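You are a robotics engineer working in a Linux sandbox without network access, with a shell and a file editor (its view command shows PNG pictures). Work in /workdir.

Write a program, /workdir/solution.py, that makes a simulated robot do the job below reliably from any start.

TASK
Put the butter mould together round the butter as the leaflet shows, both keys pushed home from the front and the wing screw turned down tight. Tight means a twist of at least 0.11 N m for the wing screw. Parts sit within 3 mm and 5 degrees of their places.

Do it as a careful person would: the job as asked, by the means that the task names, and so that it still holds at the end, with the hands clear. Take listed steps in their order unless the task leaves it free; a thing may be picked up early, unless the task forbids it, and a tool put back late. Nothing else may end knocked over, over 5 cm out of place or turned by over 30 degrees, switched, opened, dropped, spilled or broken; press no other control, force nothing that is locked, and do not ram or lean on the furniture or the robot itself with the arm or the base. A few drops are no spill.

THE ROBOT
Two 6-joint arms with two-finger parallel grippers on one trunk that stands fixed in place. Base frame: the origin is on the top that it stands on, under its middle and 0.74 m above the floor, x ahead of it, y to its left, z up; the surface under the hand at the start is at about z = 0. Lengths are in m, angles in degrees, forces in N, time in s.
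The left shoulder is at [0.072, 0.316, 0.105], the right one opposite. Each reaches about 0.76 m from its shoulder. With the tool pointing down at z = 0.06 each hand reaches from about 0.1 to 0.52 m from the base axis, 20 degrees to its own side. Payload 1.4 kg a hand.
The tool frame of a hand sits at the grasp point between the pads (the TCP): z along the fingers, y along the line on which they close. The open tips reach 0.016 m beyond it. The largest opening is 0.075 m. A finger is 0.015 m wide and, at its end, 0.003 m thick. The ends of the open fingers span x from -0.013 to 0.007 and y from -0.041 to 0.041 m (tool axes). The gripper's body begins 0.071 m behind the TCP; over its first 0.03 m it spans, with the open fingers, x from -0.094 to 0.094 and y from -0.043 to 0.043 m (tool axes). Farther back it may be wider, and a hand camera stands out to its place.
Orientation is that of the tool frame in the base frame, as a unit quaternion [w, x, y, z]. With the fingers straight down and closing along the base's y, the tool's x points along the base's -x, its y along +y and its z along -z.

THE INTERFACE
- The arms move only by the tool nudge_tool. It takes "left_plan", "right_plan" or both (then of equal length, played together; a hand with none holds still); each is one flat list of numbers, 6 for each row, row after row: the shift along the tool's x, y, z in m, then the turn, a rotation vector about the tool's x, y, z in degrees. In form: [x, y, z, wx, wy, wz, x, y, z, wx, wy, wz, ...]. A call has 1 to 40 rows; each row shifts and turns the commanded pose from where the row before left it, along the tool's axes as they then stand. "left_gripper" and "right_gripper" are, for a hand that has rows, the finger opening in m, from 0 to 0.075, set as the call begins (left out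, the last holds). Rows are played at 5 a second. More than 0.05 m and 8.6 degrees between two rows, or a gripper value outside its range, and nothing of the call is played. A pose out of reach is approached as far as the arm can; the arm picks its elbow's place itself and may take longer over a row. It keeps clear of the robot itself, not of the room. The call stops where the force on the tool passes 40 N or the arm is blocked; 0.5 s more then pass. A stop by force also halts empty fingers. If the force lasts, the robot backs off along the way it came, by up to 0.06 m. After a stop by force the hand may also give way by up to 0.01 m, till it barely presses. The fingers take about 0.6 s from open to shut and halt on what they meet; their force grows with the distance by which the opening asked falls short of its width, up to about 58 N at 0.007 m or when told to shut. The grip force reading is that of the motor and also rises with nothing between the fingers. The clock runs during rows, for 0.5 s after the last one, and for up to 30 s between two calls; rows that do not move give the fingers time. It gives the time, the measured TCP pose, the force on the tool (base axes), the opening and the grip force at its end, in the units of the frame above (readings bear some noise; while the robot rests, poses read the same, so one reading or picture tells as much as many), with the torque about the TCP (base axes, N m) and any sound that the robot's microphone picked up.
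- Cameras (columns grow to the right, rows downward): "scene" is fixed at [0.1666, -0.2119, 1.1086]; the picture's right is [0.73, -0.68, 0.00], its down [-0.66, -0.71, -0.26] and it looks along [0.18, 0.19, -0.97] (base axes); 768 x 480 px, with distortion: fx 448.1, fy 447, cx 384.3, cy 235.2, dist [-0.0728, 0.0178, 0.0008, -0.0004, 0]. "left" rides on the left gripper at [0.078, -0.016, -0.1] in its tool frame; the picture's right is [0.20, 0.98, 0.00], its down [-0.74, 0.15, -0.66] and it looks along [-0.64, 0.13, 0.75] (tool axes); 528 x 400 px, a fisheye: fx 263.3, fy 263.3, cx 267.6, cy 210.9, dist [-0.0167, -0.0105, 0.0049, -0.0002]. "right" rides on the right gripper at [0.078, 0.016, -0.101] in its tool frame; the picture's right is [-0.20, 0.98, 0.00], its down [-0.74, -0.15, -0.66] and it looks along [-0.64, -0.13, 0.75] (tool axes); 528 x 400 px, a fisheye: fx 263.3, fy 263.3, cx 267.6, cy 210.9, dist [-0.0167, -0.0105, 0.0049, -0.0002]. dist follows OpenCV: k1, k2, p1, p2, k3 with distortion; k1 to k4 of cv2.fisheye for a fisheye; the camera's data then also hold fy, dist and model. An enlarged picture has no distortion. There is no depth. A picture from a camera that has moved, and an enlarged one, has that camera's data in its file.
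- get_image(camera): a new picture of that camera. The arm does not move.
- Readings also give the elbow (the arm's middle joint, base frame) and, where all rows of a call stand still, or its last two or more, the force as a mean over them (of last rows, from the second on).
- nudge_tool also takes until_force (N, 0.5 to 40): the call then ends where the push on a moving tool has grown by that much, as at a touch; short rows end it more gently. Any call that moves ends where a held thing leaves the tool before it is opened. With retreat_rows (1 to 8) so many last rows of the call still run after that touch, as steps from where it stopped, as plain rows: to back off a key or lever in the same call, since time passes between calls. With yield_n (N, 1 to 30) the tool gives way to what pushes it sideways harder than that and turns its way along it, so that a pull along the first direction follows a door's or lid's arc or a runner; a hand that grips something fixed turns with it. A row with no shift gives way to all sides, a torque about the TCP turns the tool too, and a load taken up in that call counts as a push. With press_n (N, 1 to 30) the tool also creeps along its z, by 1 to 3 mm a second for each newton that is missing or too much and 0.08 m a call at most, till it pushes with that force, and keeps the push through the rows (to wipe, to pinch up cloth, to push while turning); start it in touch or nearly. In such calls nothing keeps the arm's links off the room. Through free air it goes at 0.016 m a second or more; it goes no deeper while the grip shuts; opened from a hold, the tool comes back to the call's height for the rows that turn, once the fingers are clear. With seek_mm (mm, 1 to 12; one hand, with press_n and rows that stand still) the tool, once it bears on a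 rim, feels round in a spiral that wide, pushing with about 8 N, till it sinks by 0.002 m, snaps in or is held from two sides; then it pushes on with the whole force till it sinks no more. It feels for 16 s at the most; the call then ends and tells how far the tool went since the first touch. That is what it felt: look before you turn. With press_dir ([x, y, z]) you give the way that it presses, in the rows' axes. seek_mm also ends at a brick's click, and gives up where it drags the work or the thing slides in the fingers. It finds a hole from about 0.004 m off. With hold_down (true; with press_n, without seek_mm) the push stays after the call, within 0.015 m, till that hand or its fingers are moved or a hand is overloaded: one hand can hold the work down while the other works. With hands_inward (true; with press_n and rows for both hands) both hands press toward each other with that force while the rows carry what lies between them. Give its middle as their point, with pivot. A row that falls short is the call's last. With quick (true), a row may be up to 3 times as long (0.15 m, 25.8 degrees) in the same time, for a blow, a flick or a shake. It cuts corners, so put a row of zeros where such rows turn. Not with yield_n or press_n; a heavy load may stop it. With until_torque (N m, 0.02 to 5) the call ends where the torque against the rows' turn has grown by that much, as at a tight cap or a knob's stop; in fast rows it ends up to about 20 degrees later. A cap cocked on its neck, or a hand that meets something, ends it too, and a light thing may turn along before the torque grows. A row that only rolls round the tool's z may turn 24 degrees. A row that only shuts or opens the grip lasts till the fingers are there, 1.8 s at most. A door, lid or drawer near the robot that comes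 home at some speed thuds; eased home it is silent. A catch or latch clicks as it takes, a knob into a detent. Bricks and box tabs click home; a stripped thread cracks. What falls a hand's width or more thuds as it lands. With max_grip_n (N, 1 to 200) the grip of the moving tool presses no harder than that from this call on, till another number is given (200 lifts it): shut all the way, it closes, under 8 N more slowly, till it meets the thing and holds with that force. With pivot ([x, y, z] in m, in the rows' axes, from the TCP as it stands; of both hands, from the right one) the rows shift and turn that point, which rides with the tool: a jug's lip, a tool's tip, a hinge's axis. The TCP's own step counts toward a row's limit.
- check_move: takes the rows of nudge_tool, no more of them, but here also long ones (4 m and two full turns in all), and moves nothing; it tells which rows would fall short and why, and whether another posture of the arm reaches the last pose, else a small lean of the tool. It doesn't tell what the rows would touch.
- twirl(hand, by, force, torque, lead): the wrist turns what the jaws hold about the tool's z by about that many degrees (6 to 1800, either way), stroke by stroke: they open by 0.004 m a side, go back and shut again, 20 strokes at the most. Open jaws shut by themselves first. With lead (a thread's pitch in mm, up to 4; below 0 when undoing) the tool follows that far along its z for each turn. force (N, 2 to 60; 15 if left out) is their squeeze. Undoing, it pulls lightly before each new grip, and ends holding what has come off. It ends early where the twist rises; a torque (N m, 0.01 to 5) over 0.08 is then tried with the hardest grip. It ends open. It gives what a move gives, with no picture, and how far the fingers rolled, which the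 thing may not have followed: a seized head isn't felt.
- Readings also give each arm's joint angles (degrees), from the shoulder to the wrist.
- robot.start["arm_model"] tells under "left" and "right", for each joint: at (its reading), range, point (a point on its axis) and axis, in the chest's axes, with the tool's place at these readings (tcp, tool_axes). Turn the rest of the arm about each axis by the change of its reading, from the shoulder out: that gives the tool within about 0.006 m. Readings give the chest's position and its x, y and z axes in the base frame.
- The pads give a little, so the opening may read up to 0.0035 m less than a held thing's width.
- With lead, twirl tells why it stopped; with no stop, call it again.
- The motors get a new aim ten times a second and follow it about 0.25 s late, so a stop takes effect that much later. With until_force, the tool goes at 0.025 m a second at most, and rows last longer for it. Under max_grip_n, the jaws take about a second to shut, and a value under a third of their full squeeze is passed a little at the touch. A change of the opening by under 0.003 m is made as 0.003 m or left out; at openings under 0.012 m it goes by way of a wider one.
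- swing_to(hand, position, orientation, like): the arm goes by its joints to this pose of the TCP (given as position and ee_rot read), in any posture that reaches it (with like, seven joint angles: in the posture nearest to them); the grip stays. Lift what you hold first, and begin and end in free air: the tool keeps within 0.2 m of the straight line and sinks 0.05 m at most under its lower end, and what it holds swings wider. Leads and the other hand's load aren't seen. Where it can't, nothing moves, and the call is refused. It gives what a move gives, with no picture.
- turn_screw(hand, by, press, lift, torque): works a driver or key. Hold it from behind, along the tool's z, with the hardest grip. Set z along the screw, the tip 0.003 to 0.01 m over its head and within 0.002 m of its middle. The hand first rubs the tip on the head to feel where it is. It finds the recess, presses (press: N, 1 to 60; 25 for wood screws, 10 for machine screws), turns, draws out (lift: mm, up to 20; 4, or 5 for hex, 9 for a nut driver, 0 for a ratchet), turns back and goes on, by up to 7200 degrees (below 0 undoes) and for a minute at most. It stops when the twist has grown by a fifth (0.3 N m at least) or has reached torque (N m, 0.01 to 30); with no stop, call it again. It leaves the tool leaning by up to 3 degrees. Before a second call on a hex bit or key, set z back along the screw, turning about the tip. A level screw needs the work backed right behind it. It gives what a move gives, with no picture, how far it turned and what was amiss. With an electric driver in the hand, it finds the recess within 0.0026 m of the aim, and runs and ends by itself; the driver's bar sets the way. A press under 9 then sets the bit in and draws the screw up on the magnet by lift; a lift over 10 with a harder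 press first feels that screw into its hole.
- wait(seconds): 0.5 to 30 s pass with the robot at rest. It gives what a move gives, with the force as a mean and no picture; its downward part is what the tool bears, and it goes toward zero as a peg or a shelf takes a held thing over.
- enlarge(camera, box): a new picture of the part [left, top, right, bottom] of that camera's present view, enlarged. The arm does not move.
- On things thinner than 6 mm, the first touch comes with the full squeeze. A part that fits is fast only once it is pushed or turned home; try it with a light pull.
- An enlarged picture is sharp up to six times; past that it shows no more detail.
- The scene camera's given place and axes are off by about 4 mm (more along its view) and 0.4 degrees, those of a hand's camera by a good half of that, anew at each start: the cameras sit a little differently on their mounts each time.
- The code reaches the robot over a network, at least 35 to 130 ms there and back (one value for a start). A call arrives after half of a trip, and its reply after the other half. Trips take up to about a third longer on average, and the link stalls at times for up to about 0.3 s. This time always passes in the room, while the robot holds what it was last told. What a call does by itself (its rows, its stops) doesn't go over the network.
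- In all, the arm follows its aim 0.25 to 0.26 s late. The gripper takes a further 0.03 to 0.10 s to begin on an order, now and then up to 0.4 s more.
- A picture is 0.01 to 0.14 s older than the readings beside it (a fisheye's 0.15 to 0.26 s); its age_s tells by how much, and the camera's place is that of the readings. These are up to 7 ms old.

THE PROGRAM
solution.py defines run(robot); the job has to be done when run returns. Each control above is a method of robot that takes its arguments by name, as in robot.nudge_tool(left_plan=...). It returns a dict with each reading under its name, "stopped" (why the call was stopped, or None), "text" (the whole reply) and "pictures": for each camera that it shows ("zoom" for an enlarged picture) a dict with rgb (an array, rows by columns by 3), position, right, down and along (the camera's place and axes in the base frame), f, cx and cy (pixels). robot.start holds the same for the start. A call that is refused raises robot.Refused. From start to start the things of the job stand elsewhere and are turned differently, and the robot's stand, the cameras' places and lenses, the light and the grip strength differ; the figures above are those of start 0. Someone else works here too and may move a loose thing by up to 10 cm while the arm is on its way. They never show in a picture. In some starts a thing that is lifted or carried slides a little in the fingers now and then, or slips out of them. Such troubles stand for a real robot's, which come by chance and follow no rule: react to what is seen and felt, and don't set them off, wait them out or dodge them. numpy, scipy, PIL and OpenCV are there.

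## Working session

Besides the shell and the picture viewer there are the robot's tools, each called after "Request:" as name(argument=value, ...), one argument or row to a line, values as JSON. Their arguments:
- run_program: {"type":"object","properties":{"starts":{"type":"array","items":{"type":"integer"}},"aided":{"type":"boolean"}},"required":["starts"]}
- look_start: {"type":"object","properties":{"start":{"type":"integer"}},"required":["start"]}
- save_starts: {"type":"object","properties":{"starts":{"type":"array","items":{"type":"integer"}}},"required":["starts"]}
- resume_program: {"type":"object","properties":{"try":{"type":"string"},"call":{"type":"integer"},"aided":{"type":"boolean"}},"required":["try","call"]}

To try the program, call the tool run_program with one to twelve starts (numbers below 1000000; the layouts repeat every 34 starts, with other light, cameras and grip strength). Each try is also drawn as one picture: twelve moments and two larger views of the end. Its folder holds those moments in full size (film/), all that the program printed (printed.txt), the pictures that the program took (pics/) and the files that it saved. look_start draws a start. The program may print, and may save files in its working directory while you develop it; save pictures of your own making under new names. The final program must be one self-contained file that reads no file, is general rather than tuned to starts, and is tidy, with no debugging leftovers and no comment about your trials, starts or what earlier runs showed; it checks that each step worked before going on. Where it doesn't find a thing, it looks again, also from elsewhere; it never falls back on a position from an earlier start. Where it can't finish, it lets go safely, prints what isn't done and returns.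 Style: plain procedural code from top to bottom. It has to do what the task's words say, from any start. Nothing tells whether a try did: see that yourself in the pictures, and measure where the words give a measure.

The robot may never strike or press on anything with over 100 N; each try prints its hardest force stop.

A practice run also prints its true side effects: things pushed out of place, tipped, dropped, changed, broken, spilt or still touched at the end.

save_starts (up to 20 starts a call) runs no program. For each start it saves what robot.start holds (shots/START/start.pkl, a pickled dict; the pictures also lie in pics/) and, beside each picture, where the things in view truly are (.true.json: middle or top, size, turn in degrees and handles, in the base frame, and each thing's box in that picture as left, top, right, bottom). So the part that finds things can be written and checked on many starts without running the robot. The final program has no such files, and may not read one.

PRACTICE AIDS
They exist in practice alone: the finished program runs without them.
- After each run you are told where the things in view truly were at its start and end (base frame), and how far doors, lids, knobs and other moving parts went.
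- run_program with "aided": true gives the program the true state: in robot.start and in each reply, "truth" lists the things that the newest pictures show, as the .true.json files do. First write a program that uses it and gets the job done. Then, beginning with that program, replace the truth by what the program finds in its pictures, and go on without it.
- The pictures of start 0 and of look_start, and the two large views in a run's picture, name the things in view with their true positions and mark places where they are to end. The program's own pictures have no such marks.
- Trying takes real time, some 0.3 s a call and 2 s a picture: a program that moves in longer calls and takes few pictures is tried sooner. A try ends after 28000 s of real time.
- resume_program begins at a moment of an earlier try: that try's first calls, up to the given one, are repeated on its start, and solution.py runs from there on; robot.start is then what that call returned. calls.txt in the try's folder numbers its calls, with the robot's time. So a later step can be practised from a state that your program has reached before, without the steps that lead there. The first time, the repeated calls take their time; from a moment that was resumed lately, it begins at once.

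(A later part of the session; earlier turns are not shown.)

```bash
cd /workdir; cat s/j_moves.py
```

```text
# ---------------------------------------------------------------- picking up and putting down

def shut(hand, width, force):
    """Shuts the fingers on something this wide; a gentle grip first closes only a little beyond the touch."""
    if force < 10:
        set_fingers(hand, width - 0.0025, force)
    for _ in range(4):
        before = ARMS[hand]['gap']
        set_fingers(hand, 0, force)
        if ARMS[hand]['gap'] < width + 0.001 or before - ARMS[hand]['gap'] < 0.0005:
            break
    if not width - 0.005 < ARMS[hand]['gap'] < width + 0.005:
        raise Trouble(f"the {hand} fingers shut to {ARMS[hand]['gap'] / MM:.0f} mm on a thing of {width / MM:.0f} mm")


def first_station(hand, T, above, away):
    """The posture of the first look: 5 cm farther from this pose than the second, or less where the arm lacks the room."""
    for extra in (0.05, 0.025):
        try:
            q = upright_enough(hand, shift(*(above + extra) * away) @ T)
        except Trouble:
            continue
        if room(hand, q) > 0 and clearance(hand, q - ARMS[hand]['offset'], balls_of(hand), FIXTURES) > 0.008:
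            return q
    return upright_enough(hand, shift(*above * away) @ T)


def approach(hand, thing, grip, opening, above, loose=0.0, away=UP):
    """Brings the open fingers round a thing from that side, looking at it on the way."""
    if ARMS[OTHER[hand]]['load'] is not thing:
        park(OTHER[hand])
    ARMS[hand]['tried'].append(joints_for(hand, thing['pose'] @ grip))
    travel(hand, first_station(hand, thing['pose'] @ grip, above, away), away, opening)
    look(hand, thing, True, loose, 'on' in thing)
    check_sight(thing, 0.5)
    trim(hand)
    for _ in range(4):
        arrive(hand, upright_enough(hand, shift(*above * away) @ thing['pose'] @ grip), away)
        look(hand, thing, False, loose / 3)
        check_sight(thing, 0.5)
        trim(hand)
        if norm((tool(hand) - thing['pose'] @ grip)[:3, 3] - above * away) < 1.3 * MM:
            break
    slide(hand, thing['pose'] @ grip, 0.03)


def draw_back(hand):
    """Draws a held key out of its tenon, if it is in one."""
    key = ARMS[hand]['load']
    if key and key['kind'] == 'key' and 0.125 < key['pose'][2, 3] < 0.14:
        move_by(hand, -0.045 * key['pose'][:3, 1], 0.02)


def grasp(hand, part, grip, kind, away, loose):
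    """Comes at the part from that side and shuts the fingers on it; a leaning grip turns it square to the pads."""
    offsets = apply(part['pose'], SHAPES[part['kind']]['points']) - (part['pose'] @ grip)[:3, 3]
    approach(hand, part, grip, kind['opening'], (offsets @ away)[norm(np.cross(offsets, away)) < 0.045].max() + 0.023, loose, away)
    shut(hand, kind['width'], kind['force'])
    held = turn('x', np.arcsin(grip[2, 1] * (abs(grip[2, 1]) < 0.5))) @ inv(grip)
    ARMS[hand].update(load=part, held=held, seat=held, grip=kind, tried=ARMS[hand]['tried'][:-1])
    part.update(match=1.0, doubts=0, confirmed=False)


def pick(hand, part, grip, spare=None):
    loose = 1.5 * ('on' in part or part['kind'] == 'butter' or part['pose'][2, 2] < 0.99)
    grasp(hand, part, grip, spare or PARTS[part['kind']], way_out(part['pose'] @ grip), loose)
    carrier = part.pop('on', None)
    part['homes'] = [(carrier, inv(carrier['pose']) @ part['pose'])] if carrier else []
    draw_back(hand)
    move_by(hand, 0.02 * UP, 0.03)
    move_by(hand, (0.075 if carrier else 0.04) * UP, 0.08)
    look(hand)
    check_load(hand)


def load_to(hand, pose):
    """The pose of the tool that puts its load at this pose."""
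    return pose @ inv(ARMS[hand]['held'])


def let_go(hand, rise=0.06):
    arm = ARMS[hand]
    part = arm['load']
    part.update(pose=tool(hand) @ arm['held'], squeezed=1)
    arm['load'] = None
    set_fingers(hand, arm['grip']['width'] + 0.008)
    move_by(hand, 0.02 * UP, 0.03)
    move_by(hand, (rise - 0.02) * UP, 0.08)


def set_down(hand, pose, rise=0.0):
    """Sets the load down at a free spot, letting go this much above it."""
    part = ARMS[hand]['load']
    under = [thing for thing in standing() if distance(WALLS[thing['kind']] @ inv(thing['pose']), pose[:3, 3] - 2 * MM * UP) < 0]
    park(OTHER[hand])
    travel(hand, upright_enough(hand, load_to(hand, shift(z=rise + 0.035) @ pose)), UP)
    if under:
        root = group_of(under[0])[0]
        relative = inv(root['pose']) @ pose
        look(hand, root, True)
        check_sight(root)
        pose = root['pose'] @ relative
    else:
        look(hand)
    trim(hand)
    arrive(hand, upright_enough(hand, load_to(hand, shift(z=rise + 0.012) @ pose)), UP)
    slide(hand, load_to(hand, shift(z=rise - (0.002 if under else 0.004)) @ pose), 0.015)
    let_go(hand)
    part['pose'] = pose
    if under and root['kind'] == 'base':
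        part['on'] = root


def back_off(hand, opening):
    set_fingers(hand, min(opening, 0.075))
    move_by(hand, -0.07 * tool(hand)[:3, 2])


def hand_over(giver, onward):
    """Passes a part that was taken with a spare grip to the other hand, which takes it the right way round."""
    arm, taker, part = ARMS[giver], OTHER[giver], ARMS[giver]['load']
    _, pose, grip = choose_meeting(giver, part['kind'], inv(arm['held']), arm['grip']['width'], onward)
    if grip is None:
        part['doubts'] = 2
        raise Trouble(f"the {taker} hand cannot take over the {part['kind']}")
    park(taker)
    travel(giver, joints_for(giver, load_to(giver, pose)), UP)
    look(giver)
    check_load(giver)
    try:
        grasp(taker, part, grip, PARTS[part['kind']], -(part['pose'] @ grip)[:3, 2], 4.0)
    except Trouble:
        part.pop('lost', None)
        back_off(taker, PARTS[part['kind']]['opening'])
        raise
    arm['load'], part['homes'] = None, []
    back_off(giver, arm['grip']['width'] + 0.012)
    park(giver)
    look(taker)
    check_load(taker)


def empty_hands():
    """Sets down whatever a hand holds."""
    for hand, arm in ARMS.items():
        if arm['load']:
            set_down(hand, *spot_for_load(hand))


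def push(part):
    """Slides a part that no hand can take to where one can."""
    choice = choose_push(part)
    if not choice:
        part['berth'] = 12
        of_kind('base')[0].pop('site', None)
        raise Trouble(f"no hand can reach the {part['kind']}")
    hand, T, bear, way = choice
    approach(hand, part, inv(part['pose']) @ T, 0, 0.045, 1.5 * ('on' in part), way_out(T))
    move_by(hand, -bear * UP, 0.02)
    move_by(hand, way, 0.03)
    move_by(hand, 0.06 * way_out(T) - 0.01 * unit(way))
    part.update(pose=shift(*way - 0.012 * unit(way)) @ part['pose'], lost=True)
    find_lost()


def relay(part, onward, keep_out=()):
    """Brings a part to a spot, or into a hand, from which it gets to its place more easily."""
    if takeable(part, part['pose']) > 0 or part['kind'] == 'butter':
        hand, grip, pose = choose_relay(part, onward, keep_out)
        pick(hand, part, grip)
        return set_down(hand, pose)
    choice = choose_spare(part, onward)
    if not choice:
        return push(part)
    pick(choice[0], part, *choice[1:])
    hand_over(choice[0], onward)


# ---------------------------------------------------------------- putting a part in its place

def align(hand, guide, place, away, tolerance, looking=True):
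    """Moves the load till the pictures, else the readings, show it at this place, given in the guide's frame; the way in counts less."""
    for _ in range(6):
        arrive(hand, upright_enough(hand, load_to(hand, guide['pose'] @ place)), guide['pose'][:3, :3] @ away)
        if looking:
            look(hand, guide)
            check_sight(guide)
            check_load(hand)
        trim(hand)
        if norm(load_miss(hand, guide, place) * (1 - 0.8 * np.abs(away))).max() < tolerance:
            return


def load_miss(hand, guide, place):
    """How far each corner of the load is from this place, in the guide's axes."""
    return misplacement(ARMS[hand]['load']['kind'], tool(hand) @ ARMS[hand]['held'], guide['pose'] @ place) @ place[:3, :3].T


def wriggle(hand, guide):
    """Feels sideways with a load that is held up, bearing down lightly; True once it sinks."""
    T, height = forward(hand, ARMS[hand]['aim']), tool(hand)[2, 3]
    for x, y in np.array([(0, 2), (0, -2), (2, 0), (-2, 0), (0, 3.5), (0, -3.5), (3.5, 0), (-3.5, 0)]) * MM:
        slide(hand, shift(*guide['pose'][:3, :3] @ (x, y, height - 0.005 - T[2, 3])) @ T, 0.012)
        if tool(hand)[2, 3] < height - 0.0025:
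            return True
    return False


def feed(hand, guide, place, start, end, bear):
    """Slides the load from one shift off its place to the other, a little at a time, till it is held up for good."""
    way, length = guide['pose'][:3, :3] @ unit(end - start), norm(end - start)
    wriggles = 0 if bear or ARMS[hand]['load']['kind'] == 'butter' else 2
    for share in np.linspace(0, 1, int(length / 0.009) + 2)[1:]:
        offset = start + share * (end - start) - np.interp(share, (0.45, 0.75), (bear, 0)) * UP
        slide(hand, load_to(hand, guide['pose'] @ shift(*offset) @ place), 0.012)
        if (forward(hand, ARMS[hand]['aim']) - tool(hand))[:3, 3] @ way > 0.004 + 2 * bear:
            if not wriggles or (load_miss(hand, guide, place) - end)[:, 2].max() < 0.004 or not wriggle(hand, guide):
                return
            wriggles -= 1


def let_go_height(hand, pose, task):
    """How far above this pose the load has to be let go for the fingers to keep clear."""
    heights = np.linspace(*task['let_go'], 14)
    balls = releasing_balls(hand, task['kind'])
    spare = distance(obstacles(standing()), apply(load_to(hand, shift(z=heights) @ pose), balls[:, :3])) - balls[:, 3]
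    return heights[np.argmax(np.r_[spare.min(1)[:-1] > 2.5 * MM, True])]


def insert(hand, guide, place, task):
    """Puts the load in its place, given in the guide's frame; where it catches, draws back and aims anew."""
    rng = np.random.default_rng(0)
    hover, near, away = task['hover'], task['near'], unit(np.sign(task['hover']))
    way_out = np.eye(3)[np.abs(near).argmax()] * np.sign(near)
    beside = task['beside'] * SIDE[hand] * (place @ inv(ARMS[hand]['held']))[:3, 1]
    park(OTHER[hand])
    over = guide['pose'] @ shift(*hover + beside) @ place
    for rise in (0.17 - over[2, 3], 0) if over[2, 3] < 0.13 else (0,):
        travel(hand, upright_enough(hand, load_to(hand, shift(z=rise) @ guide['pose'] @ shift(*hover + beside) @ place)), UP)
        look(hand, guide, True)
        check_sight(guide)
    trim(hand)
    base = guide.get('on', guide)
    ARMS[hand]['load']['homes'].insert(0, (base, inv(base['pose']) @ guide['pose'] @ place))
    for attempt in range(6):
        align(hand, guide, shift(*hover + beside) @ place, UP, 3 * MM)
        slide(hand, load_to(hand, guide['pose'] @ shift(*near + beside + (hover - near) * (0.4, 0.4, 0.15)) @ place))
        aside = np.cross(way_out, rng.normal(size=3)) * 0.3 * MM * attempt
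        if task['beside']:
            align(hand, guide, shift(*near + beside) @ place, away, 1.2 * MM)
        align(hand, guide, shift(*near + aside) @ place, away, 0.6 * MM, not task['beside'])
        height = let_go_height(hand, guide['pose'] @ place, task)
        feed(hand, guide, place, way_out * (near @ way_out) + aside, way_out * height + aside, task['bear'])
        if (load_miss(hand, guide, place) @ way_out).max() < height + 0.012:
            look(hand, guide)
            if (load_miss(hand, guide, place) @ way_out).mean() < np.interp(height, task['let_go'], task['within']):
                return
        slide(hand, load_to(hand, guide['pose'] @ shift(*near) @ place), 0.03)
        slide(hand, load_to(hand, guide['pose'] @ shift(*hover) @ place), 0.03)
        look(hand)
        check_load(hand)
    raise Trouble(f"the {task['name']} does not go in")


def nearest_place(part, base, task):
    return min(base['pose'] @ task['places'], key=lambda place: norm(misplacement(part['kind'], part['pose'], place)).max())


def in_place(part, base, task):
    """Whether the part, as last seen, sits in its place; the screw need only stand in its hole."""
    if part.get('on') is not base:
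        return False
    if part['kind'] == 'screw':
        at = inv(base['pose']) @ part['pose']
        return norm(at[:2, 3]) < 0.005 and at[2, 3] < 0.13 and at[2, 2] > np.cos(8 * DEG)
    miss = misplacement(part['kind'], part['pose'], nearest_place(part, base, task))
    return norm(miss).max() < 0.005 and (part['kind'] != 'key' or abs(miss[:, 1].mean()) < 0.002)


def check_seat(hand, part, base, task):
    """Looks at a part that was just let go, and once more from a better viewpoint if it does not seem to sit in its place."""
    expected = inv(base['pose']) @ part['pose']
    look(hand, part, True, 1.0, True)
    if has_moved(base) or not shows(part) or not in_place(part, base, task):
        part['pose'] = base['pose'] @ expected
        inspect(part)
        check_sight(part)
    if not in_place(part, base, task):
        raise Trouble(f"the {task['name']} does not sit in its place")


def fetch(part, base, task):
    """Gets the part into a hand that can put it in its place, by way of free spots if need be."""
    for _ in range(8):
        onward = onward_merits(part, base, task)
        if onward.max() < 0:
            base.pop('site', None)
            break
        for hand, arm in ARMS.items():
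            if arm['load'] is part and arm['grip'] is not PARTS[part['kind']]:
                hand_over(hand, onward)
        for hand, arm in ARMS.items():
            if arm['load'] is part and placing_merits(hand, part, base, task, inv(arm['held'])[None]).max() > 0:
                return hand
        empty_hands()
        choice = choose_grip(part, onward)
        if choice:
            pick(choice[0], part, choice[1])
            return choice[0]
        relay(part, onward)
    raise Trouble(f"no grip takes the {task['name']} to its place")


def next_part(base, task):
    """Of two like parts the one in hand comes first, then one that is already on the base, then the one that is easier to get."""
    parts = unplaced(task['kind'])
    return max(parts, key=lambda part: (any(arm['load'] is part for arm in ARMS.values()), part.get('on') is base,
                                        choose_grip(part, onward_merits(part, base, task)) is not None, takeable(part, part['pose']) > 0))


def fit_part(base, task):
    part = next_part(base, task)
    if not in_place(part, base, task):
        hand = fetch(part, base, task)
        merit = placing_merits(hand, part, base, task, inv(ARMS[hand]['held'])[None])[:, 0]
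        if part['kind'] == 'screw':
            start_screw(hand, base, task, merit > min(0, merit.max() - 1e-6))
        else:
            insert(hand, base, task['places'][merit.argmax()], task)
        let_go(hand)
        part.update(on=base, pose=part['pose'] if part['kind'] == 'screw' else nearest_place(part, base, task))
        check_seat(hand, part, base, task)
    part.update(task=task['name'], pose=part['pose'] if part['kind'] == 'screw' else nearest_place(part, base, task))


# ---------------------------------------------------------------- the wing screw

PITCH = 0.002
TWISTS = dict(free=[0.09], calm=12, stiff=0)  # torque readings of the free-running screw; degrees turned since the last twist, and against a firm one


def helix(hand, bar, T, angles):
    """The postures that turn the tool from this pose clockwise about the bar's hole, as far as the joints allow."""
    q = joints_for(hand, bar['pose'] @ shift(z=-PITCH * angles / (2 * np.pi)) @ turn('z', -angles) @ inv(bar['pose']) @ T)
    return q[np.cumprod(leeway(q - ARMS[hand]['offset']) > 1.2 * DEG) > 0]


def start_screw(hand, base, task, usable):
    """Sets the screw into the bar's hole, turned so that the same grip can give it its first part of a turn."""
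    arm, bar, places = ARMS[hand], of_kind('bar')[0], base['pose'] @ task['places'][usable]
    angles = np.arange(0, 100, 5) * DEG

    def first_turn(T):
        q = helix(hand, bar, T, angles)
        return q[np.cumprod(clearance(hand, q, balls_of(hand)[:len(gripper_balls(hand, 0))], obstacles(standing())) > 3 * MM) > 0]

    place = max(places, key=lambda place: len(first_turn(load_to(hand, place))) + joint_room(hand, [load_to(hand, shift(*task['near']) @ place)]) / (2 * DEG))
    insert(hand, bar, inv(bar['pose']) @ place, task)
    play(hand, [arm['aim'], *first_turn(forward(hand, arm['aim']))])


def screw_height(screw, bar):
    """How high the screw's tip is over the bar's underside."""
    return (inv(bar['pose']) @ screw['pose'])[2, 3]


def stroke(hand, bar, sweep):
    """Turns the gripped screw by this angle, in small strides once the twist rises; True when it stands against its stop."""
    q = helix(hand, bar, forward(hand, ARMS[hand]['aim']), np.arange(0, sweep, DEG))
    k, twist = 0, 0
    while k < len(q) - 1:
        stride = 10 if TWISTS['calm'] >= 12 else 2 if twist < 0.25 else 1
        k = min(k + stride, len(q) - 1)
        reading = play(hand, [q[k]])[hand + '_wrist_torque'][2]
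        twist = reading - np.median(TWISTS['free'])
        TWISTS['free'] += [reading] * (stride == 10)
        TWISTS['stiff'] += stride * (twist > 0.2)
        TWISTS['calm'] = (TWISTS['calm'] + stride) * (twist < 0.07)
        if twist > 0.42 or TWISTS['stiff'] > 120:
            regain(hand)
            return True
    return False


def turn_down(screw, bar):
    """Turns the screw by half turns, taking the wing anew for each, till it stands against its stop."""
    hand, at = max(SIDE, key=lambda hand: turning_room(hand, bar['pose'])), None
    for _ in range(20):
        middle = turning_poses(hand, bar['pose'], 0.0)
        start = wrap(2 * (yaw_of(screw['pose']) + np.pi / 2 - yaw_of(middle) - 15 * DEG)) / 2 + 15 * DEG
        screw['pose'] = bar['pose'] @ shift(z=screw_height(screw, bar)) @ turn('z', yaw_of(screw['pose']) - yaw_of(bar['pose']))
        if at is None:
            approach(hand, screw, inv(screw['pose']) @ turning_poses(hand, bar['pose'], start), 0.072, 0.045, 1.0)
        else:
            back = upright_enough(hand, turning_poses(hand, bar['pose'], np.linspace(at, start, 24)))
            play(hand, [*back, back[-1]])
            look(hand, screw, True, 1.0)
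            check_sight(screw)
            slide(hand, turning_poses(hand, bar['pose'], start))
        shut(hand, PARTS['screw']['width'], 200)
        held = inv(tool(hand)) @ screw['pose']
        screw['stopped'] = stroke(hand, bar, start + 91 * DEG)
        screw['pose'], at = tool(hand) @ held, wrap(yaw_of(tool(hand)) - yaw_of(middle))
        set_fingers(hand, 0.072)
        if screw['stopped']:
            return move_by(hand, 0.05 * UP)
    raise Trouble('the wing screw does not get tight')


def tighten(screw, bar):
    if not screw.get('stopped'):
        turn_down(screw, bar)
    inspect(screw)
    check_sight(screw)
    if screw_height(screw, bar) > 0.0015:
        screw['stopped'] = False
        raise Trouble('the wing screw binds before it is down')


# ---------------------------------------------------------------- sliding the base to where the hands can work on it

def drag(hand, base, grip, way):
    """Takes the base by a post and slides it through these poses."""
    arm = ARMS[hand]
    approach(hand, base, grip, 0.075, 0.085)
    shut(hand, 0.0317 if abs(grip[1, 1]) > 0.5 else 0.0239, 200)
    held = inv(tool(hand)) @ base['pose']
    q = upright_enough(hand, shift(z=0.001) @ np.array(way) @ grip)
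    q[1:-1] = (q[:-2] + 2 * q[1:-1] + q[2:]) / 4
    play(hand, paced(hand, [arm['aim'], *q[1:]], 0.06))
    for _ in range(2):
        trim(hand, 8 * DEG)
        play(hand, [arm['aim']] * 2)
    arm.update(sag=np.zeros(6), pull=np.zeros(6))
    play(hand, [arm['q']] * 2)
    base['pose'] = level(tool(hand) @ held)
    set_fingers(hand, 0.075)
    move_by(hand, 0.1 * UP, 0.08)
    look(hand, base, True)
    check_sight(base, 0.5)


def arrange_base(base):
    for _ in range(10):
        way = plan_base(base)
        if not way:
            return
        empty_hands()
        part = in_the_way(base, way)
        if part:
            relay(part, np.ones((2, len(PARTS[part['kind']]['grips']))), [dict(kind='base', pose=pose) for pose, _ in way])
        else:
            first = way[0][1]
            count = next((k for k, (_, grip) in enumerate(way) if grip != first), len(way))
            drag(list(SIDE)[first // 8], base, POST_GRIPS[first % 8], [pose for pose, _ in way[:count]])
```

```bash
cd /workdir; cat s/k_recover.py s/y_run.py s/z_log.py
```

```text
# ---------------------------------------------------------------- looking again, and recovering from trouble

WANTED = {'base': 1, 'rack': 1, 'pattern': 1, 'butter': 1, 'press': 1, 'bar': 1, 'key': 2, 'screw': 1}


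def search(kind, scene, around=None, attitudes=(UPRIGHT,)):
    """Looks for a thing round a spot and then all over the table, till two pictures agree; gives the thing or None, and the pictures."""
    targets = [] if around is None else [(np.r_[around, 0], np.r_[around, 0.2])] * 4
    views, sightings = [], []
    targets += [(np.array([x, y, 0]), None) for y in (0.45, 0.15, -0.15, -0.45) for x in (0.2, 0.48)]
    while targets and len(views) < 18:
        target, near = targets.pop(0)
        views.append(picture(go_to_see(target, views)))
        thing = spot(kind, views[-1:], scene, attitudes, near)
        if thing:
            same = [other for other in sightings if norm(middle_of(other) - middle_of(thing)) < 0.03]
            if same:
                return max(same + [thing], key=lambda thing: thing['match']), views
            sightings.append(thing)
            targets.insert(0, (middle_of(thing), np.r_[middle_of(thing)[:2], 0.06]))
    return None, views


def views_round(around, reach, scene):
    """Sharp pictures of the place round a spot from three sides, fitted to the known things there."""
    near = [thing for thing in scene if thing['kind'] != 'leaflet' and distance(WALLS[thing['kind']] @ inv(thing['pose']), around) < 0.07]
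    groups = [[member for member in scene if member.get('on', member) is root] for root in scene if any(thing.get('on', thing) is root for thing in near)]
    known, views = [member for group in groups for member in group], []
    for _ in range(3):
        whole = picture(go_to_see(around, views))
        views.append(enlarged(whole, around + reach * np.vstack([np.c_[disc(0.9), np.zeros(24)], 0.4 * UP])))
        if known:
            fit([whole], known, scene, [together([whole, views[-1]], wobble(whole, 2.5))], (9, 5, 3), (2, 1.2))
    if known:
        fit(views, known, scene, [[(view, wobble(view))] for view in views] + [together(group, sliding(group[0], 2, 1)) for group in groups])
    for thing in known:
        if thing['kind'] in PARTS and 'on' not in thing and thing['edges'] > 30 and thing['match'] < 0.4:
            thing['lost'] = True
    return views, 0.5 if any(shows(thing, 0.6) for thing in known) else 2.0


def known_things():
    return [thing for thing in standing() if not thing.get('lost')]


def fallen_near(kind, around, reach):
    """The part as it lies near this spot, in whatever attitude; None if it is not there."""
    views, play = views_round(around, reach, known_things())
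    scene = known_things()
    found = tumbled(kind, views, scene, around, reach + 0.03)
    if kind == 'pattern':
        found += [dict(thing, pose=thing['pose'] @ shift(z=0.012) @ turn('x', np.pi)) for thing in found]
    for thing in found:
        own = [dict(view) for view in views]
        doubts = [[(thing, freedom(shift(*middle_of(thing)), (2, 2, 2), (3, 3, 3)))]] + [[(view, wobble(view, play))] for view in own]
        fit(own, [thing], scene + [thing], doubts, (9, 5, 3), (2, 1.2))
        thing['gain'] = stands_out(thing, own, scene)
    found = [thing for thing in found if thing['match'] > 0.5 and thing['edges'] > 60 and thing['gain'] > 0.3]
    return max(found, key=lambda thing: (thing['match'] + thing['gain'] - 0.7) * thing['edges'], default=None)


def settle(part, scene):
    """Notes what a found part rests on, and takes a slight tilt or height for an error of sight."""
    body, pose, middle = SHAPES[part['kind']], part['pose'], shift(*middle_of(part))
    if part['kind'] in ('bar', 'butter') and pose[2, 2] < 0:
        pose = pose @ shift(z=body['high'][2]) @ turn('x', np.pi)
    steepest = np.abs(pose[2, :3]).argmax()
    tilt = np.cross(pose[:3, steepest] * np.sign(pose[2, steepest]), UP)
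    if norm(tilt) < 5 * DEG:
        pose = middle @ screw_motion(np.r_[0, 0, 0, tilt]) @ inv(middle) @ pose
    points = apply(pose, body['points'])
    height = points[:, 2].min() - SHAPES['slab']['high'][2] * (part['kind'] == 'butter')
    bearing = points if norm(tilt) > 5 * DEG or height > 0.008 else np.r_[middle[:2, 3], 0.003][None]
    for root in [thing.get('on', thing) for thing in scene if distance(WALLS[thing['kind']] @ inv(thing['pose']), bearing).min() < 0.005]:
        if root['kind'] in ('base', 'rack'):
            part['on'] = root
    part['pose'] = pose if 'on' in part or height > 0.008 else shift(z=-height) @ pose


def refind_part(part):
    """Finds a part that has been moved or has fallen, first round the spot where it was last, then all over the table."""
    kind = part['kind']
    found = fallen_near(kind, np.r_[middle_of(part)[:2], 0.025], 0.13)
    for everywhere in (False, True):
        if everywhere:
            found = search(kind, known_things(), middle_of(part)[:2], (*ATTITUDES.get(kind, (UPRIGHT,)), *FALLEN[kind]))[0]
        closer = found and fallen_near(kind, middle_of(found), norm(SHAPES[kind]['high'] - SHAPES[kind]['low']) / 2 + 0.01)
        if closer or found and everywhere:
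            part.update(pose=(closer or found)['pose'], confirmed=True)
            return settle(part, known_things())
    raise Trouble(f'the {kind} cannot be found')


def found_at_home(part):
    """Whether a lost part stands on the carrier that it was last on, was lifted from or was being put on."""
    last_seen, carrier = part['pose'], part.get('on')
    homes = ([(carrier, inv(carrier['pose']) @ last_seen)] if carrier else []) + part.get('homes', [])
    for carrier, place in [home for home in homes if norm((home[0]['pose'] @ home[1] - last_seen)[:2, 3]) < 0.12][:3]:
        part.update(on=carrier, pose=carrier['pose'] @ place)
        if stands_out(part, inspect(part)[1:], standing(part)) > 0.28 and shows(part, 0.55):
            return True
    part['pose'] = last_seen
    return False


def refind(thing):
    """Finds a thing that has been moved or dropped, with all that stands on it."""
    if found_at_home(thing):
        return
    thing.pop('on', None)
    if thing['kind'] in PARTS:
        return refind_part(thing)
    group, kind = group_of(thing), thing['kind']
    members = [inv(thing['pose']) @ member['pose'] for member in group]
    if len(group) > 1:
        kind = 'group'
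        SHAPES[kind] = shape('wood', [pr for member, T in zip(group, members) for pr in placed(SHAPES[member['kind']]['prisms'], T)])
    scene = [other for other in THINGS if not any(other is member for member in group)]
    found, _ = search(kind, scene, thing['pose'][:2, 3])
    if not found:
        raise Trouble(f"the {thing['kind']} cannot be found")
    if thing['kind'] == 'base' and found['pose'][:3, 0] @ thing['pose'][:3, 0] < 0:
        found['pose'] = found['pose'] @ turn('z', np.pi)
    thing['confirmed'] = norm(middle_of(thing) - apply(found['pose'] @ inv(thing['pose']), middle_of(thing))) < 0.015
    for member, T in zip(group, members):
        member['pose'] = found['pose'] @ T


def find_missing():
    """Searches for each thing that the survey did not show."""
    for kind, count in WANTED.items():
        while len(of_kind(kind)) < count:
            thing, views = search('full rack' if kind == 'rack' else kind, THINGS, None, ATTITUDES.get(kind, (UPRIGHT,)))
            if not thing:
                raise Trouble(f'the {kind} cannot be found')
            take_in(thing, views)


def find_lost():
    for thing in THINGS * 2:
        if thing.get('lost'):
            refind(thing)
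            del thing['lost']


def lift_clear(hand):
    """Takes the tool up, or as far out of the way as the arm allows."""
    T = tool(hand)
    outward = unit((T[:3, 3] - ROOT[hand]) * (1, 1, 0))
    for way in ((0.2 - T[2, 3]) * way_out(T), 0.06 * way_out(T), 0.05 * UP + 0.05 * outward, 0.05 * UP - 0.05 * outward):
        try:
            return move_by(hand, way)
        except Trouble:
            pass


def recover():
    """Gets the hands clear and finds what is lost."""
    for hand, arm in ARMS.items():
        part = arm['load']
        if part:
            set_fingers(hand, 0, arm['grip']['force'])
            if arm['gap'] < max(arm['grip']['width'] - 0.007, 0.003):
                part.update(lost=True, pose=level(tool(hand) @ arm['held']), squeezed=1)
                arm['load'] = None
        if tool(hand)[2, 3] < 0.19:
            if not arm['load']:
                set_fingers(hand, min(0.075, arm['gap'] + 0.012))
            draw_back(hand)
            lift_clear(hand)
        if arm['load'] and part['doubts'] > 1:
            set_down(hand, *spot_for_load(hand))
            part['lost'] = True
    find_lost()


def persist(action, *arguments):
    """Does a thing; after a trouble, recovers and tries again."""
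    for attempt in range(6):
        try:
            if attempt:
                recover()
            return action(*arguments)
        except (Trouble, ROBOT['robot'].Refused) as trouble:
            last = trouble
    raise Trouble(str(last))


# ---------------------------------------------------------------- the job

def do_step(base, task):
    if not done(STEPS[7]) and ('site' not in base or norm(misplacement('base', base['pose'], base['site'])).max() > 0.03):
        arrange_base(base)
        base['site'] = base['pose']
    fit_part(base, task)


def finish():
    base = of_kind('base')[0]
    for task in STEPS:
        if not done(task):
            persist(do_step, base, task)
        for arm in ARMS.values():
            arm.update(barred=[], tried=[])
    persist(tighten, of_kind('screw')[0], of_kind('bar')[0])


def withdraw():
    """Sets down what the hands hold and takes them clear of everything."""
    for thing in THINGS:
        thing.pop('lost', None)
    for action in (recover, empty_hands, lambda: park('left'), lambda: park('right')):
        try:
            persist(action)
        except Trouble as trouble:
            print('While withdrawing:', trouble)


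def run(robot):
    begin(robot)
    try:
        persist(survey)
        persist(find_missing)
        finish()
    except Trouble as trouble:
        left = [task['name'] for task in STEPS if not done(task)] + ['tightening the wing screw']
        print(f"Stopped because {trouble}. Not done: {', '.join(left)}.")
    withdraw()


# dev only: records every call for offline replay, traces the main functions
import pickle as _pickle, time as _time, traceback as _tb, copy as _copy, os as _os
_trace = open('trace.txt', 'w')
_L = {'grip': np.eye(4)}
def _say(*a):
    print(f"{len(_L['r'].log) - 1:4d}", *a, file=_trace, flush=True)
def _fmt(P): return f"({P[0,3]*1e3:.1f},{P[1,3]*1e3:.1f},{P[2,3]*1e3:.1f},{yaw_of(P)/DEG:.1f})"
def _state():
    return _copy.deepcopy((ARMS, THINGS))
class _Logged:
    def __init__(self, robot):
        self._robot, self.start, self.Refused, self.log = robot, robot.start, robot.Refused, [('start', {}, self._pack(robot.start), 0)]
        self.t0 = _time.time()
    def _pack(self, r):
        r = dict(r)
        r['pictures'] = {k: dict(v, rgb=cv2.imencode('.jpg', v['rgb'], [1, 97])[1]) for k, v in (r.get('pictures') or {}).items()}
        return r
    def __getattr__(self, name):
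        def call(**kw):
            try:
                r = getattr(self._robot, name)(**kw)
            except self.Refused as e:
                self.log.append((name, kw, str(e), _time.time() - self.t0)); _say('REFUSED', name, e); raise
            self.log.append((name, kw, self._pack(r), _time.time() - self.t0))
            if r.get('stopped'): _say('STOPPED', r['stopped'])
            if r.get('sound') or r.get('sounds'): _say('SOUND', r.get('sound') or r.get('sounds'))
            return r
        return call
_states = []
def _wrap(name, before=None, after=None):
    f = globals()[name]
    def g(*a, **k):
        if before: before(*a, **k)
        try:
            r = f(*a, **k)
        except Trouble as e:
            if not getattr(e, 'told', 0): _say('TROUBLE', name, e); e.told = 1
            raise
        if after: after(r, *a, **k)
        return r
    globals()[name] = g
def _look_before(hand, subject=None, *a, **k):
    if len(a) > 3: return _say('  again', hand[0], f"{subject['match']:.2f} w{subject.get('on', subject)['weakest']:.2f}")
    _L['before'] = (len(_L['r'].log), _state(), [t is subject for t in THINGS].index(True) if subject else None, hand, a, k); _L['tool'] = inv(tool(hand)) @ subject['pose'] if subject else None
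def _look_after(views, hand, subject=None, *a, **k):
    if len(a) > 3: return
    _states.append(_L['before'] + (_state(),))
    arm = ARMS[hand]; o = f"  look {hand[0]}"
    if subject:
        d = (inv(tool(hand)) @ subject['pose'] @ inv(_L['tool']))
        at = apply(_L['tool'], SHAPES[subject['kind']]['body'].mean(0))
        o += f" {subject['kind']} m{subject['match']:.2f}/{subject['edges']} w{subject.get('on', subject)['weakest']:.2f} shift {np.round((apply(d, at) - at) / MM, 1)}"
    if arm['load']:
        o += f" | load m{arm['load']['match']:.2f}/{arm['load']['edges']}"
        if 'goal' in _L and subject:
            d = step_of(inv(subject['pose'] @ _L['goal']) @ arm['load']['pose']); o += f" off {np.round(d[:3] / MM, 1)} {np.round(d[3:] / DEG, 1)}"
        else: d = step_of(_L['grip'] @ arm['held']); o += f" slip {np.round(d[:3] / MM, 1)} {np.round(d[3:] / DEG, 1)}"
    elif subject and 'on' in subject and subject['on']['kind'] == 'base':
        o += ' at ' + _fmt(inv(subject['on']['pose']) @ subject['pose'])
    _say(o)
def _pick(hand, part, grip, spare=None):
    _L['grip'] = grip; _L.pop('goal', None)
    _say('pick', hand, part['kind'], _fmt(part['pose']), 'grip', np.round(grip[:3, 3] / MM), 'tilt', round(np.arcsin(grip[2, 0]) / DEG), 'lean', round(np.arcsin(grip[2, 1]) / DEG), 'SPARE %.0f' % (spare['width'] / MM) if spare else '', 'up', part['pose'][2, :3])
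_wrap('look', _look_before, _look_after)
_wrap('pick', _pick)
_wrap('measure_mount', None, lambda r, hand: _say('mount', step_of(ARMS[hand]['mount'] @ inv(ARMS[hand]['given_mount'])) * np.r_[[1e3] * 3, [1 / DEG] * 3]))
_wrap('survey', None, lambda r: _say('survey', *[t['kind'] + _fmt(t['pose']) + f"{t.get('match', 0):.2f}" for t in THINGS], ARMS['left']['usual'] / DEG, ARMS['right']['usual'] / DEG))
_wrap('drag', lambda hand, base, grip, way: _say('drag', hand, _fmt(way[0]), '->', _fmt(way[-1])), lambda r, hand, base, *a: _say('  base at', _fmt(base['pose'])))
_wrap('set_down', lambda hand, pose, *a: _say('set_down', _fmt(pose), *a))
_wrap('insert', lambda hand, guide, place, task: (_L.update(goal=place), _say('insert', task['name'])))
_wrap('feed', None, lambda r, hand, *a: _say('  feed', np.round((forward(hand, ARMS[hand]['aim']) - tool(hand))[:3, 3] / MM, 1)))
_wrap('shut', None, lambda r, hand, *a: _say('  gap', round(ARMS[hand]['gap'] / MM, 1)))
_wrap('route'); _wrap('play'); _wrap('fit_part'); _wrap('fetch'); _wrap('arrange_base'); _wrap('start_screw')
def _mark(name):
    while name in _marks: name += '+'
    _say('STEP', name); snapshot(name)
_wrap('do_step', lambda base, task: _mark(task['name'])); _wrap('tighten', lambda *a: _mark('tighten')); _wrap('recover', lambda: _mark('recover'))
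_wrap('search', lambda kind, *a: _say('search', kind), lambda r, *a: _say('  found', r[0] and (_fmt(r[0]['pose']), round(r[0]['match'], 2)), len(r[1])))
_wrap('stroke', None, lambda r, *a: _say('  stroke', r, TWISTS['free'][-4:], TWISTS['stiff']))
_wrap('lettering', None, lambda r, *a: _say('lettering', round(r, 3)))
_wrap('push', lambda part: _say('push', part['kind'], _fmt(part['pose']))); _wrap('found_at_home', None, lambda r, *a: _say('found_at_home', r)); _wrap('inspect', lambda p: _say('inspect', p['kind'])); _wrap('wriggle', None, lambda r, *a: _say('  wriggle', r)); _wrap('refind'); _wrap('find_missing')
_falls = []
def _fell(r, kind, around, reach):
    _say('  fallen_near', kind, np.round(around / MM), round(reach, 2), r and f"{_fmt(r['pose'])} {r['pose'][2, :3]} m{r['match']:.2f}/{r['edges']} gain {r['gain']:.2f}")
def _viewed(r, around, reach, scene):
    _falls.append((len(_L['r'].log), _copy.deepcopy(([{k: v[k] for k in ('rgb', 'f', 'cx', 'cy', 'pose', 'grippers', 'hand')} | dict(whole=dict(rgb=v['whole']['rgb'])) for v in r[0]], r[1], around, reach, scene))))
_wrap('fallen_near', None, _fell); _wrap('views_round', None, _viewed); _wrap('hand_over', lambda giver, *a: _say('hand_over', giver))
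_wrap('settle', None, lambda r, part, scene: _say('  settled', _fmt(part['pose']), part['pose'][2, :3], 'on' in part and part['on']['kind']))
_marks = {}
def snapshot(name): _marks[name] = (len(_L['r'].log) - 1 + _L.get('first', 0), _state())
def _resume(robot):
    global _RESUME
    if isinstance(_RESUME, dict): _RESUME = _RESUME[min(_RESUME, key=lambda t: abs(t - robot.start['t']))]
    (A, T), table = _pickle.load(open(_RESUME[0], 'rb'))[0][_RESUME[1]][1], _pickle.load(open(_RESUME[0], 'rb'))[1]
    _L['first'] = _pickle.load(open(_RESUME[0], 'rb'))[0][_RESUME[1]][0]
    ROBOT['robot'] = robot; THINGS[:] = T; TABLE.update(table)
    for h in SIDE: ARMS[h].clear(); ARMS[h].update({'barred': [], 'tried': [], **A[h]}, **(dict(grip=PARTS[A[h]['load']['kind']]) if A[h]['load'] else {}))
    for t in THINGS:
        if t.pop('sited', 0): t['site'] = t['pose']
    try:
        if 'extra' in globals(): extra()
        else:
            if _RESUME[1].startswith('recover'): recover()
            finish()
    except Trouble as e: print('GAVE UP', e)
    withdraw()
_RESUME = None
_run = run
def run(robot):
    np.set_printoptions(precision=2, suppress=True, linewidth=200)
    r = _L['r'] = _Logged(robot)
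    try:
        (_resume if _RESUME else _run)(r)
    except Exception as e:
        print('CRASH', repr(e), '|', ' > '.join(f'{f.name}:{f.lineno}' for f in _tb.extract_tb(e.__traceback__) if f.name != 'g'))
    finally:
        snapshot('end'); _pickle.dump((_marks, TABLE), open('marks.pkl', 'wb'))
        _pickle.dump(_falls, open('falls.pkl', 'wb')); _pickle.dump(r.log, open('log.pkl', 'wb')); _pickle.dump((_states, TABLE), open('states.pkl', 'wb'))
        print('calls', len(r.log), 'real s', round(_time.time() - r.t0), 'cpu', round(_time.process_time()))
```

```bash
cd /workdir; cat s/g_survey.py s/h_look.py
```

```text
# ---------------------------------------------------------------- surveying the table, and learning how far the readings are off

SURVEY = np.array([(20, -20, 5, 80, -20, 95), (-25, -20, -5, 84, 0, 0), (-5, 5, -10, 75, 30, -90), (20, -10, -5, 82, 5, -105)]) * DEG
OFFSET_SPREAD = np.array([2, 1, 1, 1.5, 3.5, 3.5]) * DEG
LYING_SCREW = turn('x', 105 * DEG)
ATTITUDES = {'screw': (UPRIGHT, LYING_SCREW)}
FALLEN = {kind: [turn(axis, angle * DEG) for angle in angles] for kind, axis, angles in (
    ('pattern', 'x', [180]), ('butter', 'x', []), ('side', 'x', [90, -90]), ('end', 'x', [90, -90]), ('press', 'x', [118, -118, 180]),
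    ('bar', 'x', [180]), ('key', 'y', [90, -90, 180]), ('screw', 'x', [-105]))}


def picture(hand):
    arm = ARMS[hand]
    view = dict(ROBOT['robot'].get_image(camera=hand)['pictures'][hand])
    arm['q'] = joints_for(hand, camera_as_read(view) @ inv(arm['given_mount'])) + arm['offset']
    if arm['load']:
        arm['load'].update(pose=tool(hand) @ arm['held'], squeezed=min(1, arm['gap'] / 0.05) if arm['load']['kind'] == 'butter' else 1)
    pose = tool(hand) @ arm['mount']
    grippers = [(gripper_prisms(ARMS[each]['gap']), inv(pose) @ tool(each)) for each in SIDE if each == hand or ARMS[each]['load']]
    return dict(view, hand=hand, read=arm['q'] - arm['offset'], pose=pose, grippers=grippers)


def enlarged(view, points):
    """A sharper picture of the part of this one that holds these points."""
    uv = np.clip(pixels(view, points), 30, np.array(view['rgb'].shape[1::-1]) - 30)
    box = np.r_[uv.min(0) - 25, uv.max(0) + 25].astype(int).tolist()
    zoom = ROBOT['robot'].enlarge(camera=view['hand'], box=box)['pictures']['zoom']
    return dict(zoom, whole=view, **{key: view[key] for key in ('hand', 'pose', 'grippers')})


def measure_mount(hand):
    """Finds from the open fingers, seen against the table, how the camera sits on the hand."""
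    arm, view = ARMS[hand], picture(hand)
    fingers = [dict(kind='finger', pose=tool(hand) @ np.diag((1, side, 1, 1)) @ shift(y=arm['gap'] / 2)) for side in (-1, 1)]
    views = [view] + [enlarged(view, apply(finger['pose'], FINGER['points'])) for finger in fingers]
    for each in views:
        each['grippers'] = []
    fit(views[:1], fingers, [], [together(views, freedom(tool(hand), (3, 3, 3), (0, 0, 0)))], (9, 5, 3), (2, 1))
    fit(views, fingers, [], [together(views, freedom(tool(hand), (2, 2, 2), (0.2, 0.2, 0.2)))], tolerances=(2, 1, 0.6))
    if min(finger['match'] for finger in fingers) > 0.6:
        arm['mount'] = inv(tool(hand)) @ view['pose']


def wobble(view, size=1.0):
    """How far a hand's camera may be from where the corrected readings put it."""
    return freedom(view['pose'] @ shift(z=-0.05), [1.5 * size] * 3, [0.5 * size] * 3)


def survey_pictures():
    views = []
    for hand in SIDE:
        park(OTHER[hand])
        for q in own_side(hand, SURVEY):
            travel(hand, q, opening=0.075)
            views.append(picture(hand))
    return views


def set_offsets(views, offsets):
    for hand, arm in ARMS.items():
        arm['usual'] = offsets[hand]
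        set_offset(hand, offsets[hand])
    for view in views:
        view['pose'] = forward(view['hand'], view['read'] + offsets[view['hand']]) @ ARMS[view['hand']]['mount']


def rough_offsets(views):
    """The joints' offsets that make the sightings of the larger things agree from picture to picture."""
    kinds, sightings = ('base', 'full rack', 'bar', 'butter', 'pattern', 'press'), []
    for view in views:
        scene = []
        for k, kind in enumerate(kinds):
            thing = find(kind, [view], scene, count=3, lean=3.0)
            if thing and thing['match'] > 0.72 and thing['colour'] > 0.45:
                scene.append(thing)
                sightings.append((view, k, apply(inv(view['pose']), middle_of(thing)), middle_of(thing)))
    heights = [SHAPES[kind]['high'][2] / 2 for kind in kinds]
    places = [np.median([at[:2] for _, j, _, at in sightings if j == k] or [(0.3, 0)], 0) for k in range(len(kinds))]

    def misses(x):
        offsets, out = dict(zip(SIDE, x[:12].reshape(2, 6) * OFFSET_SPREAD)), [0.7 * x[:12], 0.1 * x[12:]]
        for view, k, seen, _ in sightings:
            eye = forward(view['hand'], view['read'] + offsets[view['hand']]) @ ARMS[view['hand']]['mount']
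            expected = apply(inv(eye), np.r_[places[k] + 0.01 * x[12 + 2 * k:14 + 2 * k], heights[k]])
            out += [(unit(expected) - unit(seen)) / (0.8 * DEG), [np.log(norm(expected) / norm(seen)) / 0.04]]
        return np.concatenate(out)

    x = least_squares(misses, np.zeros(12 + 2 * len(kinds)), loss='soft_l1', max_nfev=25).x
    return dict(zip(SIDE, x[:12].reshape(2, 6) * OFFSET_SPREAD))


def adjust(views, scene):
    """Fits the joints' offsets and the things' places to all the pictures at once."""
    joints = [[(view, joint_twists(hand, view['read'] + ARMS[hand]['offset']) * OFFSET_SPREAD / 2.5) for view in views if view['hand'] == hand] for hand in SIDE]
    doubts = joints + [[(view, wobble(view))] for view in views] + [[(thing, sliding(thing, 10, 4))] for thing in scene]
    x = fit(views, [thing for thing in scene if thing['kind'] != 'leaflet'], scene, doubts, tolerances=(5, 3, 1.5, 0.8))
    fitted = [view['pose'] for view in views]
    set_offsets(views, {hand: ARMS[hand]['offset'] + change * OFFSET_SPREAD / 2.5 for hand, change in zip(SIDE, x)})
    for view, pose in zip(views, fitted):
        view['pose'] = pose


def lettering(views, base):
    """How much darker the base's top is where FRONT should stand than at the opposite edge."""
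    x, y = grid(np.linspace(-44, 44, 45), np.linspace(-65, -57, 5))
    points, middle, contrast = np.c_[x, y, np.full(len(x), 31.9)] * MM, np.abs(x) < 21, []
    for side in (1, -1):
        at = apply(base['pose'], points * (side, side, 1))
        seen = [lookup(tone(view)[..., 1], pixels(view, at)) for view in views if in_sight(view, at + (0, 0, MM), standing()).mean() > 0.95]
        contrast.append(np.mean([light[~middle].mean() - light[middle].mean() for light in seen]) if seen else 0.04)
    return contrast[0] - contrast[1]


def of_kind(kind):
    return [thing for thing in THINGS if thing['kind'] == kind]


def take_in(thing, views):
    """Notes a thing that the pictures show, and what goes with it."""
    if not any(other is thing for other in THINGS):
        THINGS.append(thing)
    if thing['kind'] == 'base' and lettering(views, thing) < 0:
        thing['pose'] = thing['pose'] @ turn('z', np.pi)
    if thing['kind'] == 'butter':
        THINGS.append(spot('slab', views, THINGS, near=np.r_[thing['pose'][:2, 3], 0.08]) or dict(kind='slab', pose=level(thing['pose'])))
    if thing['kind'] == 'full rack':
        thing['kind'] = 'rack'
        THINGS.extend(dict(kind=kind, pose=thing['pose'] @ shift(0, y * MM, 5 * MM), on=thing) for kind, y, _ in RACK_SLOTS)
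        screw = dict(kind='screw', pose=thing['pose'] @ shift(0, 0.0807, 0.005), on=thing)
        fit(clearest(views, screw, THINGS, 3), [screw], THINGS + [screw], [[(screw, sliding(screw, 1.5, 4))]], (5, 3), (2, 1.2))
        if screw['match'] > 0.55:
            THINGS.append(screw)


def survey():
    """Looks over the table with both hands and notes the things on it."""
    THINGS.clear()
    for hand in SIDE:
        move_by(hand, max(0.01, 0.23 - tool(hand)[2, 3]) * UP, 0.15)
    for hand in SIDE:
        park(hand)
        measure_mount(hand)
    views = survey_pictures()
    set_offsets(views, rough_offsets(views))
    THINGS.append(chart_table(views))
    for kind in ('base', 'full rack', 'bar', 'butter', 'pattern', 'press'):
        THINGS.extend(filter(None, [spot(kind, views, THINGS)]))
    adjust(views, THINGS)
    THINGS[0] = chart_table(views)
    for thing in THINGS[1:]:
        take_in(thing, views)
    for kind in ('key', 'key') if of_kind('screw') else ('screw', 'key', 'key'):
        THINGS.extend(filter(None, [spot(kind, views, THINGS, ATTITUDES.get(kind, (UPRIGHT,)))]))


# ---------------------------------------------------------------- looking from close by

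JOINT_PLAY = np.array([0.7, 0.6, 0.6, 0.7, 1.0, 1.0]) * DEG


def group_of(thing):
    """The carrier that a thing stands on, or the thing itself, and all that stands on it."""
    root = thing.get('on', thing)
    return [root] + [other for other in THINGS if other.get('on') is root]


def own_freedom(thing, shifts, turns):
    """The thing's play about its middle; butter and keys that lie flat stay so."""
    lift = 0 if thing['kind'] in ('butter', 'key') and thing['pose'][2, 2] > 0.9999 else 1
    middle = thing['pose'] @ shift(*SHAPES[thing['kind']]['body'].mean(0))
    return [(thing, freedom(middle, np.multiply(shifts, (1, 1, lift)), np.multiply(turns, (lift, lift, 1))))]


def in_fingers(hand, size):
    """The ways in which the load can slide and swivel between the pads; a round boss can also spin."""
    load = ARMS[hand]['load']
    spin = freedom(load['pose'], (0, 0, 0), (0, 0, 3 * size * (load['kind'] == 'press')))
    return [(load, np.c_[freedom(tool(hand), (3 * size, 0, 3 * size), (0, 3 * size, 0)), spin])]


def find_load(hand, view):
    """Follows the load in the fingers, and searches for it if it has slid."""
    load = ARMS[hand]['load']
    load['pose'], usual = tool(hand) @ ARMS[hand]['seat'], load['match']
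    start, found = load['pose'], []
    for size, drop in ((0.5, 0), (1.5, 0), (1.5, 0.008), (1.5, 0.016)):
        load['pose'] = shift(z=-drop) @ start
        fit([view], [load], THINGS, [in_fingers(hand, size)], (9, 5, 3) if size > 1 else (), (2, 1.2, 0.8))
        found.append((load['match'] + 0.04 * (size < 1) - 2 * drop, load['pose']))
        if size < 1 and load['match'] > usual - 0.04:
            break
    load['pose'] = max(found, key=lambda pair: pair[0])[1]


def find_on_carrier(thing, view):
    """Searches round a thing's place on its carrier; it has left that place only if it fits clearly better elsewhere."""
    start, found = thing['pose'], []
    tries = dict(butter=[UPRIGHT], key=[UPRIGHT], screw=turn('z', np.arange(-90, 90, 15) * DEG)).get(thing['kind'], shift(z=np.array((0, 0.008, 0.016))))
    for size, change in [(0.15, UPRIGHT)] + [(1, change) for change in tries]:
        thing['pose'] = start @ change
        doubt = own_freedom(thing, size * np.array((4, 4, 3)), size * np.array((4, 5, 4)))
        fit([view], [thing], THINGS, [doubt], (9, 5, 3) if size == 1 else (), (2, 1.2, 0.8))
        found.append((thing['match'] + 0.12 * (size < 1), thing['pose'] if size == 1 else start))
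        if size < 1 and thing['match'] > 0.7:
            break
    thing['pose'] = max(found, key=lambda pair: pair[0])[1]


def look(hand, subject=None, rough=False, loose=0.0, astray=False, repeats=2):
    """Fits a picture: the arm's true posture, where the subject stands, and how the load sits in the fingers.

    With rough, the subject may be a good way off; loose tells how much play it has on its carrier, astray that it may have left
    its place there. A poor fit is repeated with a wider search."""
    arm, views = ARMS[hand], [picture(hand)]
    load = [arm['load']] if arm['load'] else []
    group = group_of(subject) if subject else []
    others = [(member, inv(group[0]['pose']) @ member['pose']) for member in group[1:] if member is not subject]
    offset = arm['offset']

    def doubts(size):
        joints = together(views + load, joint_twists(hand, arm['q']) * JOINT_PLAY)
        own = [own_freedom(subject, loose * np.array((1, 1, 0.6)), [0.8 * loose] * 3)] if loose and size == 1 else []
        return [joints] + ([together(group, sliding(group[0], 3 * size, 1.5 * size))] if group else []) + own

    close_up = (load or [subject])[0]
    if rough and group and not load:
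        offset = offset + JOINT_PLAY * fit(views, group, THINGS, doubts(2.5), (13, 9, 5, 3), (2.5, 1.5))[0]
    corners = apply(close_up['pose'], SHAPES[close_up['kind']]['corners'])
    views.append(enlarged(views[0], np.vstack([corners, corners - 0.012 * UP])))
    in_hand, askew = [], freedom(tool(hand), (0, 0.3, 0), (0.3, 0, 0.3))
    if astray:
        find_on_carrier(subject, views[1])
    if load:
        find_load(hand, views[1])
        if rough and group:
            offset = offset + JOINT_PLAY * fit(views[:1], group, THINGS, doubts(2.5), (13, 9, 5, 3), (2.5, 1.5))[0]
        load[0]['leash'], in_hand = 1.0, [in_fingers(hand, 0.2), [(load[0], askew)]]
    rattle = [own_freedom(member, (0.5, 0.5, 0), (0.3, 0, 0.3)) for member, _ in others]
    x = fit(views, group + load, THINGS, doubts(1) + rattle + in_hand, tolerances=(4, 2, 1, 0.6))
    set_offset(hand, offset + JOINT_PLAY * x[0])
    for member, place in others:
        member['pose'] = group[0]['pose'] @ place
    if load:
        del load[0]['leash']
        from_tool = arm['mount'] @ inv(views[0]['pose'])
        arm.update(held=from_tool @ load[0]['pose'], seat=from_tool @ screw_motion(-askew @ x[-1]) @ load[0]['pose'])
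        load[0]['pose'] = tool(hand) @ arm['held']
    if group and repeats and group[0]['weakest'] < 0.55:
        return look(hand, subject, True, loose, astray, repeats - 1)
    return views


def shows(thing, least=0.45):
    return thing['match'] > least and thing['edges'] > 12


def has_moved(root):
    """Whether the last picture speaks against the place of a thing on the table; one whose place a search has confirmed is trusted more."""
    return root['match'] < 0.45 or root['weakest'] < (0.2 if root.get('confirmed') else 0.38)


def check_sight(thing, least=0.45):
    """Notes a thing, or its carrier, as lost if the last picture did not show it."""
    root = thing.get('on', thing)
    if has_moved(root) or not shows(thing, least):
        (root if has_moved(root) else thing)['lost'] = True
        raise Trouble(f"the {thing['kind']} is not where it was")


def check_load(hand):
    part = ARMS[hand]['load']
    part['doubts'] = 0 if shows(part, 0.4) else part['doubts'] + 1
    if part['doubts']:
        raise Trouble(f"the {part['kind']} is not in the fingers as it was taken")


def viewpoint(target, views):
    """A hand and a clear posture whose camera looks down at the target, from another side than these views."""
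    rng, options = np.random.default_rng(len(views)), []
    for hand, arm in ARMS.items():
        q = rng.uniform(np.array([-100, -45, -45, 30, -45, -105]) * DEG, np.array([100, 50, 40, 83, 45, 105]) * DEG, (20000, 6))
        eye = forward(hand, q) @ arm['mount']
        seen, at = apply(inv(eye), target[None])[:, 0], eye[:, :3, 3]
        cost = 3 * norm(unit(seen) - (0, -0.35, 0.94)) + 4 * np.abs(norm(seen) - 0.33) + 1.5 * (1 - unit(at - target)[:, 2]) + 0.15 * np.abs(q - arm['aim']).max(1)
        cost += sum(np.exp(-norm(at - view['pose'][:3, 3]) / 0.08) for view in views) + 2 * bool(arm['load'])
        best = np.argsort(cost)[:150]
        best = best[(clearance(hand, q[best], balls_of(hand), surroundings(hand), 0.15) > 0.03) & (room(hand, q[best]) > DEG)]
        options += [(cost[k], hand, q[k]) for k in best[:1]]
    if not options:
        raise Trouble('there is no clear place to look from')
    return min(options, key=lambda option: option[0])[1:]


def go_to_see(target, views=()):
    hand, q = viewpoint(target, views)
    park(OTHER[hand])
    travel(hand, q, UP)
    return hand


def inspect(part):
    """Looks at a part on its carrier from a good viewpoint."""
    return look(go_to_see(middle_of(part)), part, True, 1.0, True)


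def misplacement(kind, pose, goal):
    """How far each corner of a thing is from where it should be, in the goal's axes."""
    low, high = SHAPES[kind]['low'], SHAPES[kind]['high']
    corners = np.transpose(grid(*zip(low, high)))
    return apply(inv(goal) @ pose, corners) - corners
```

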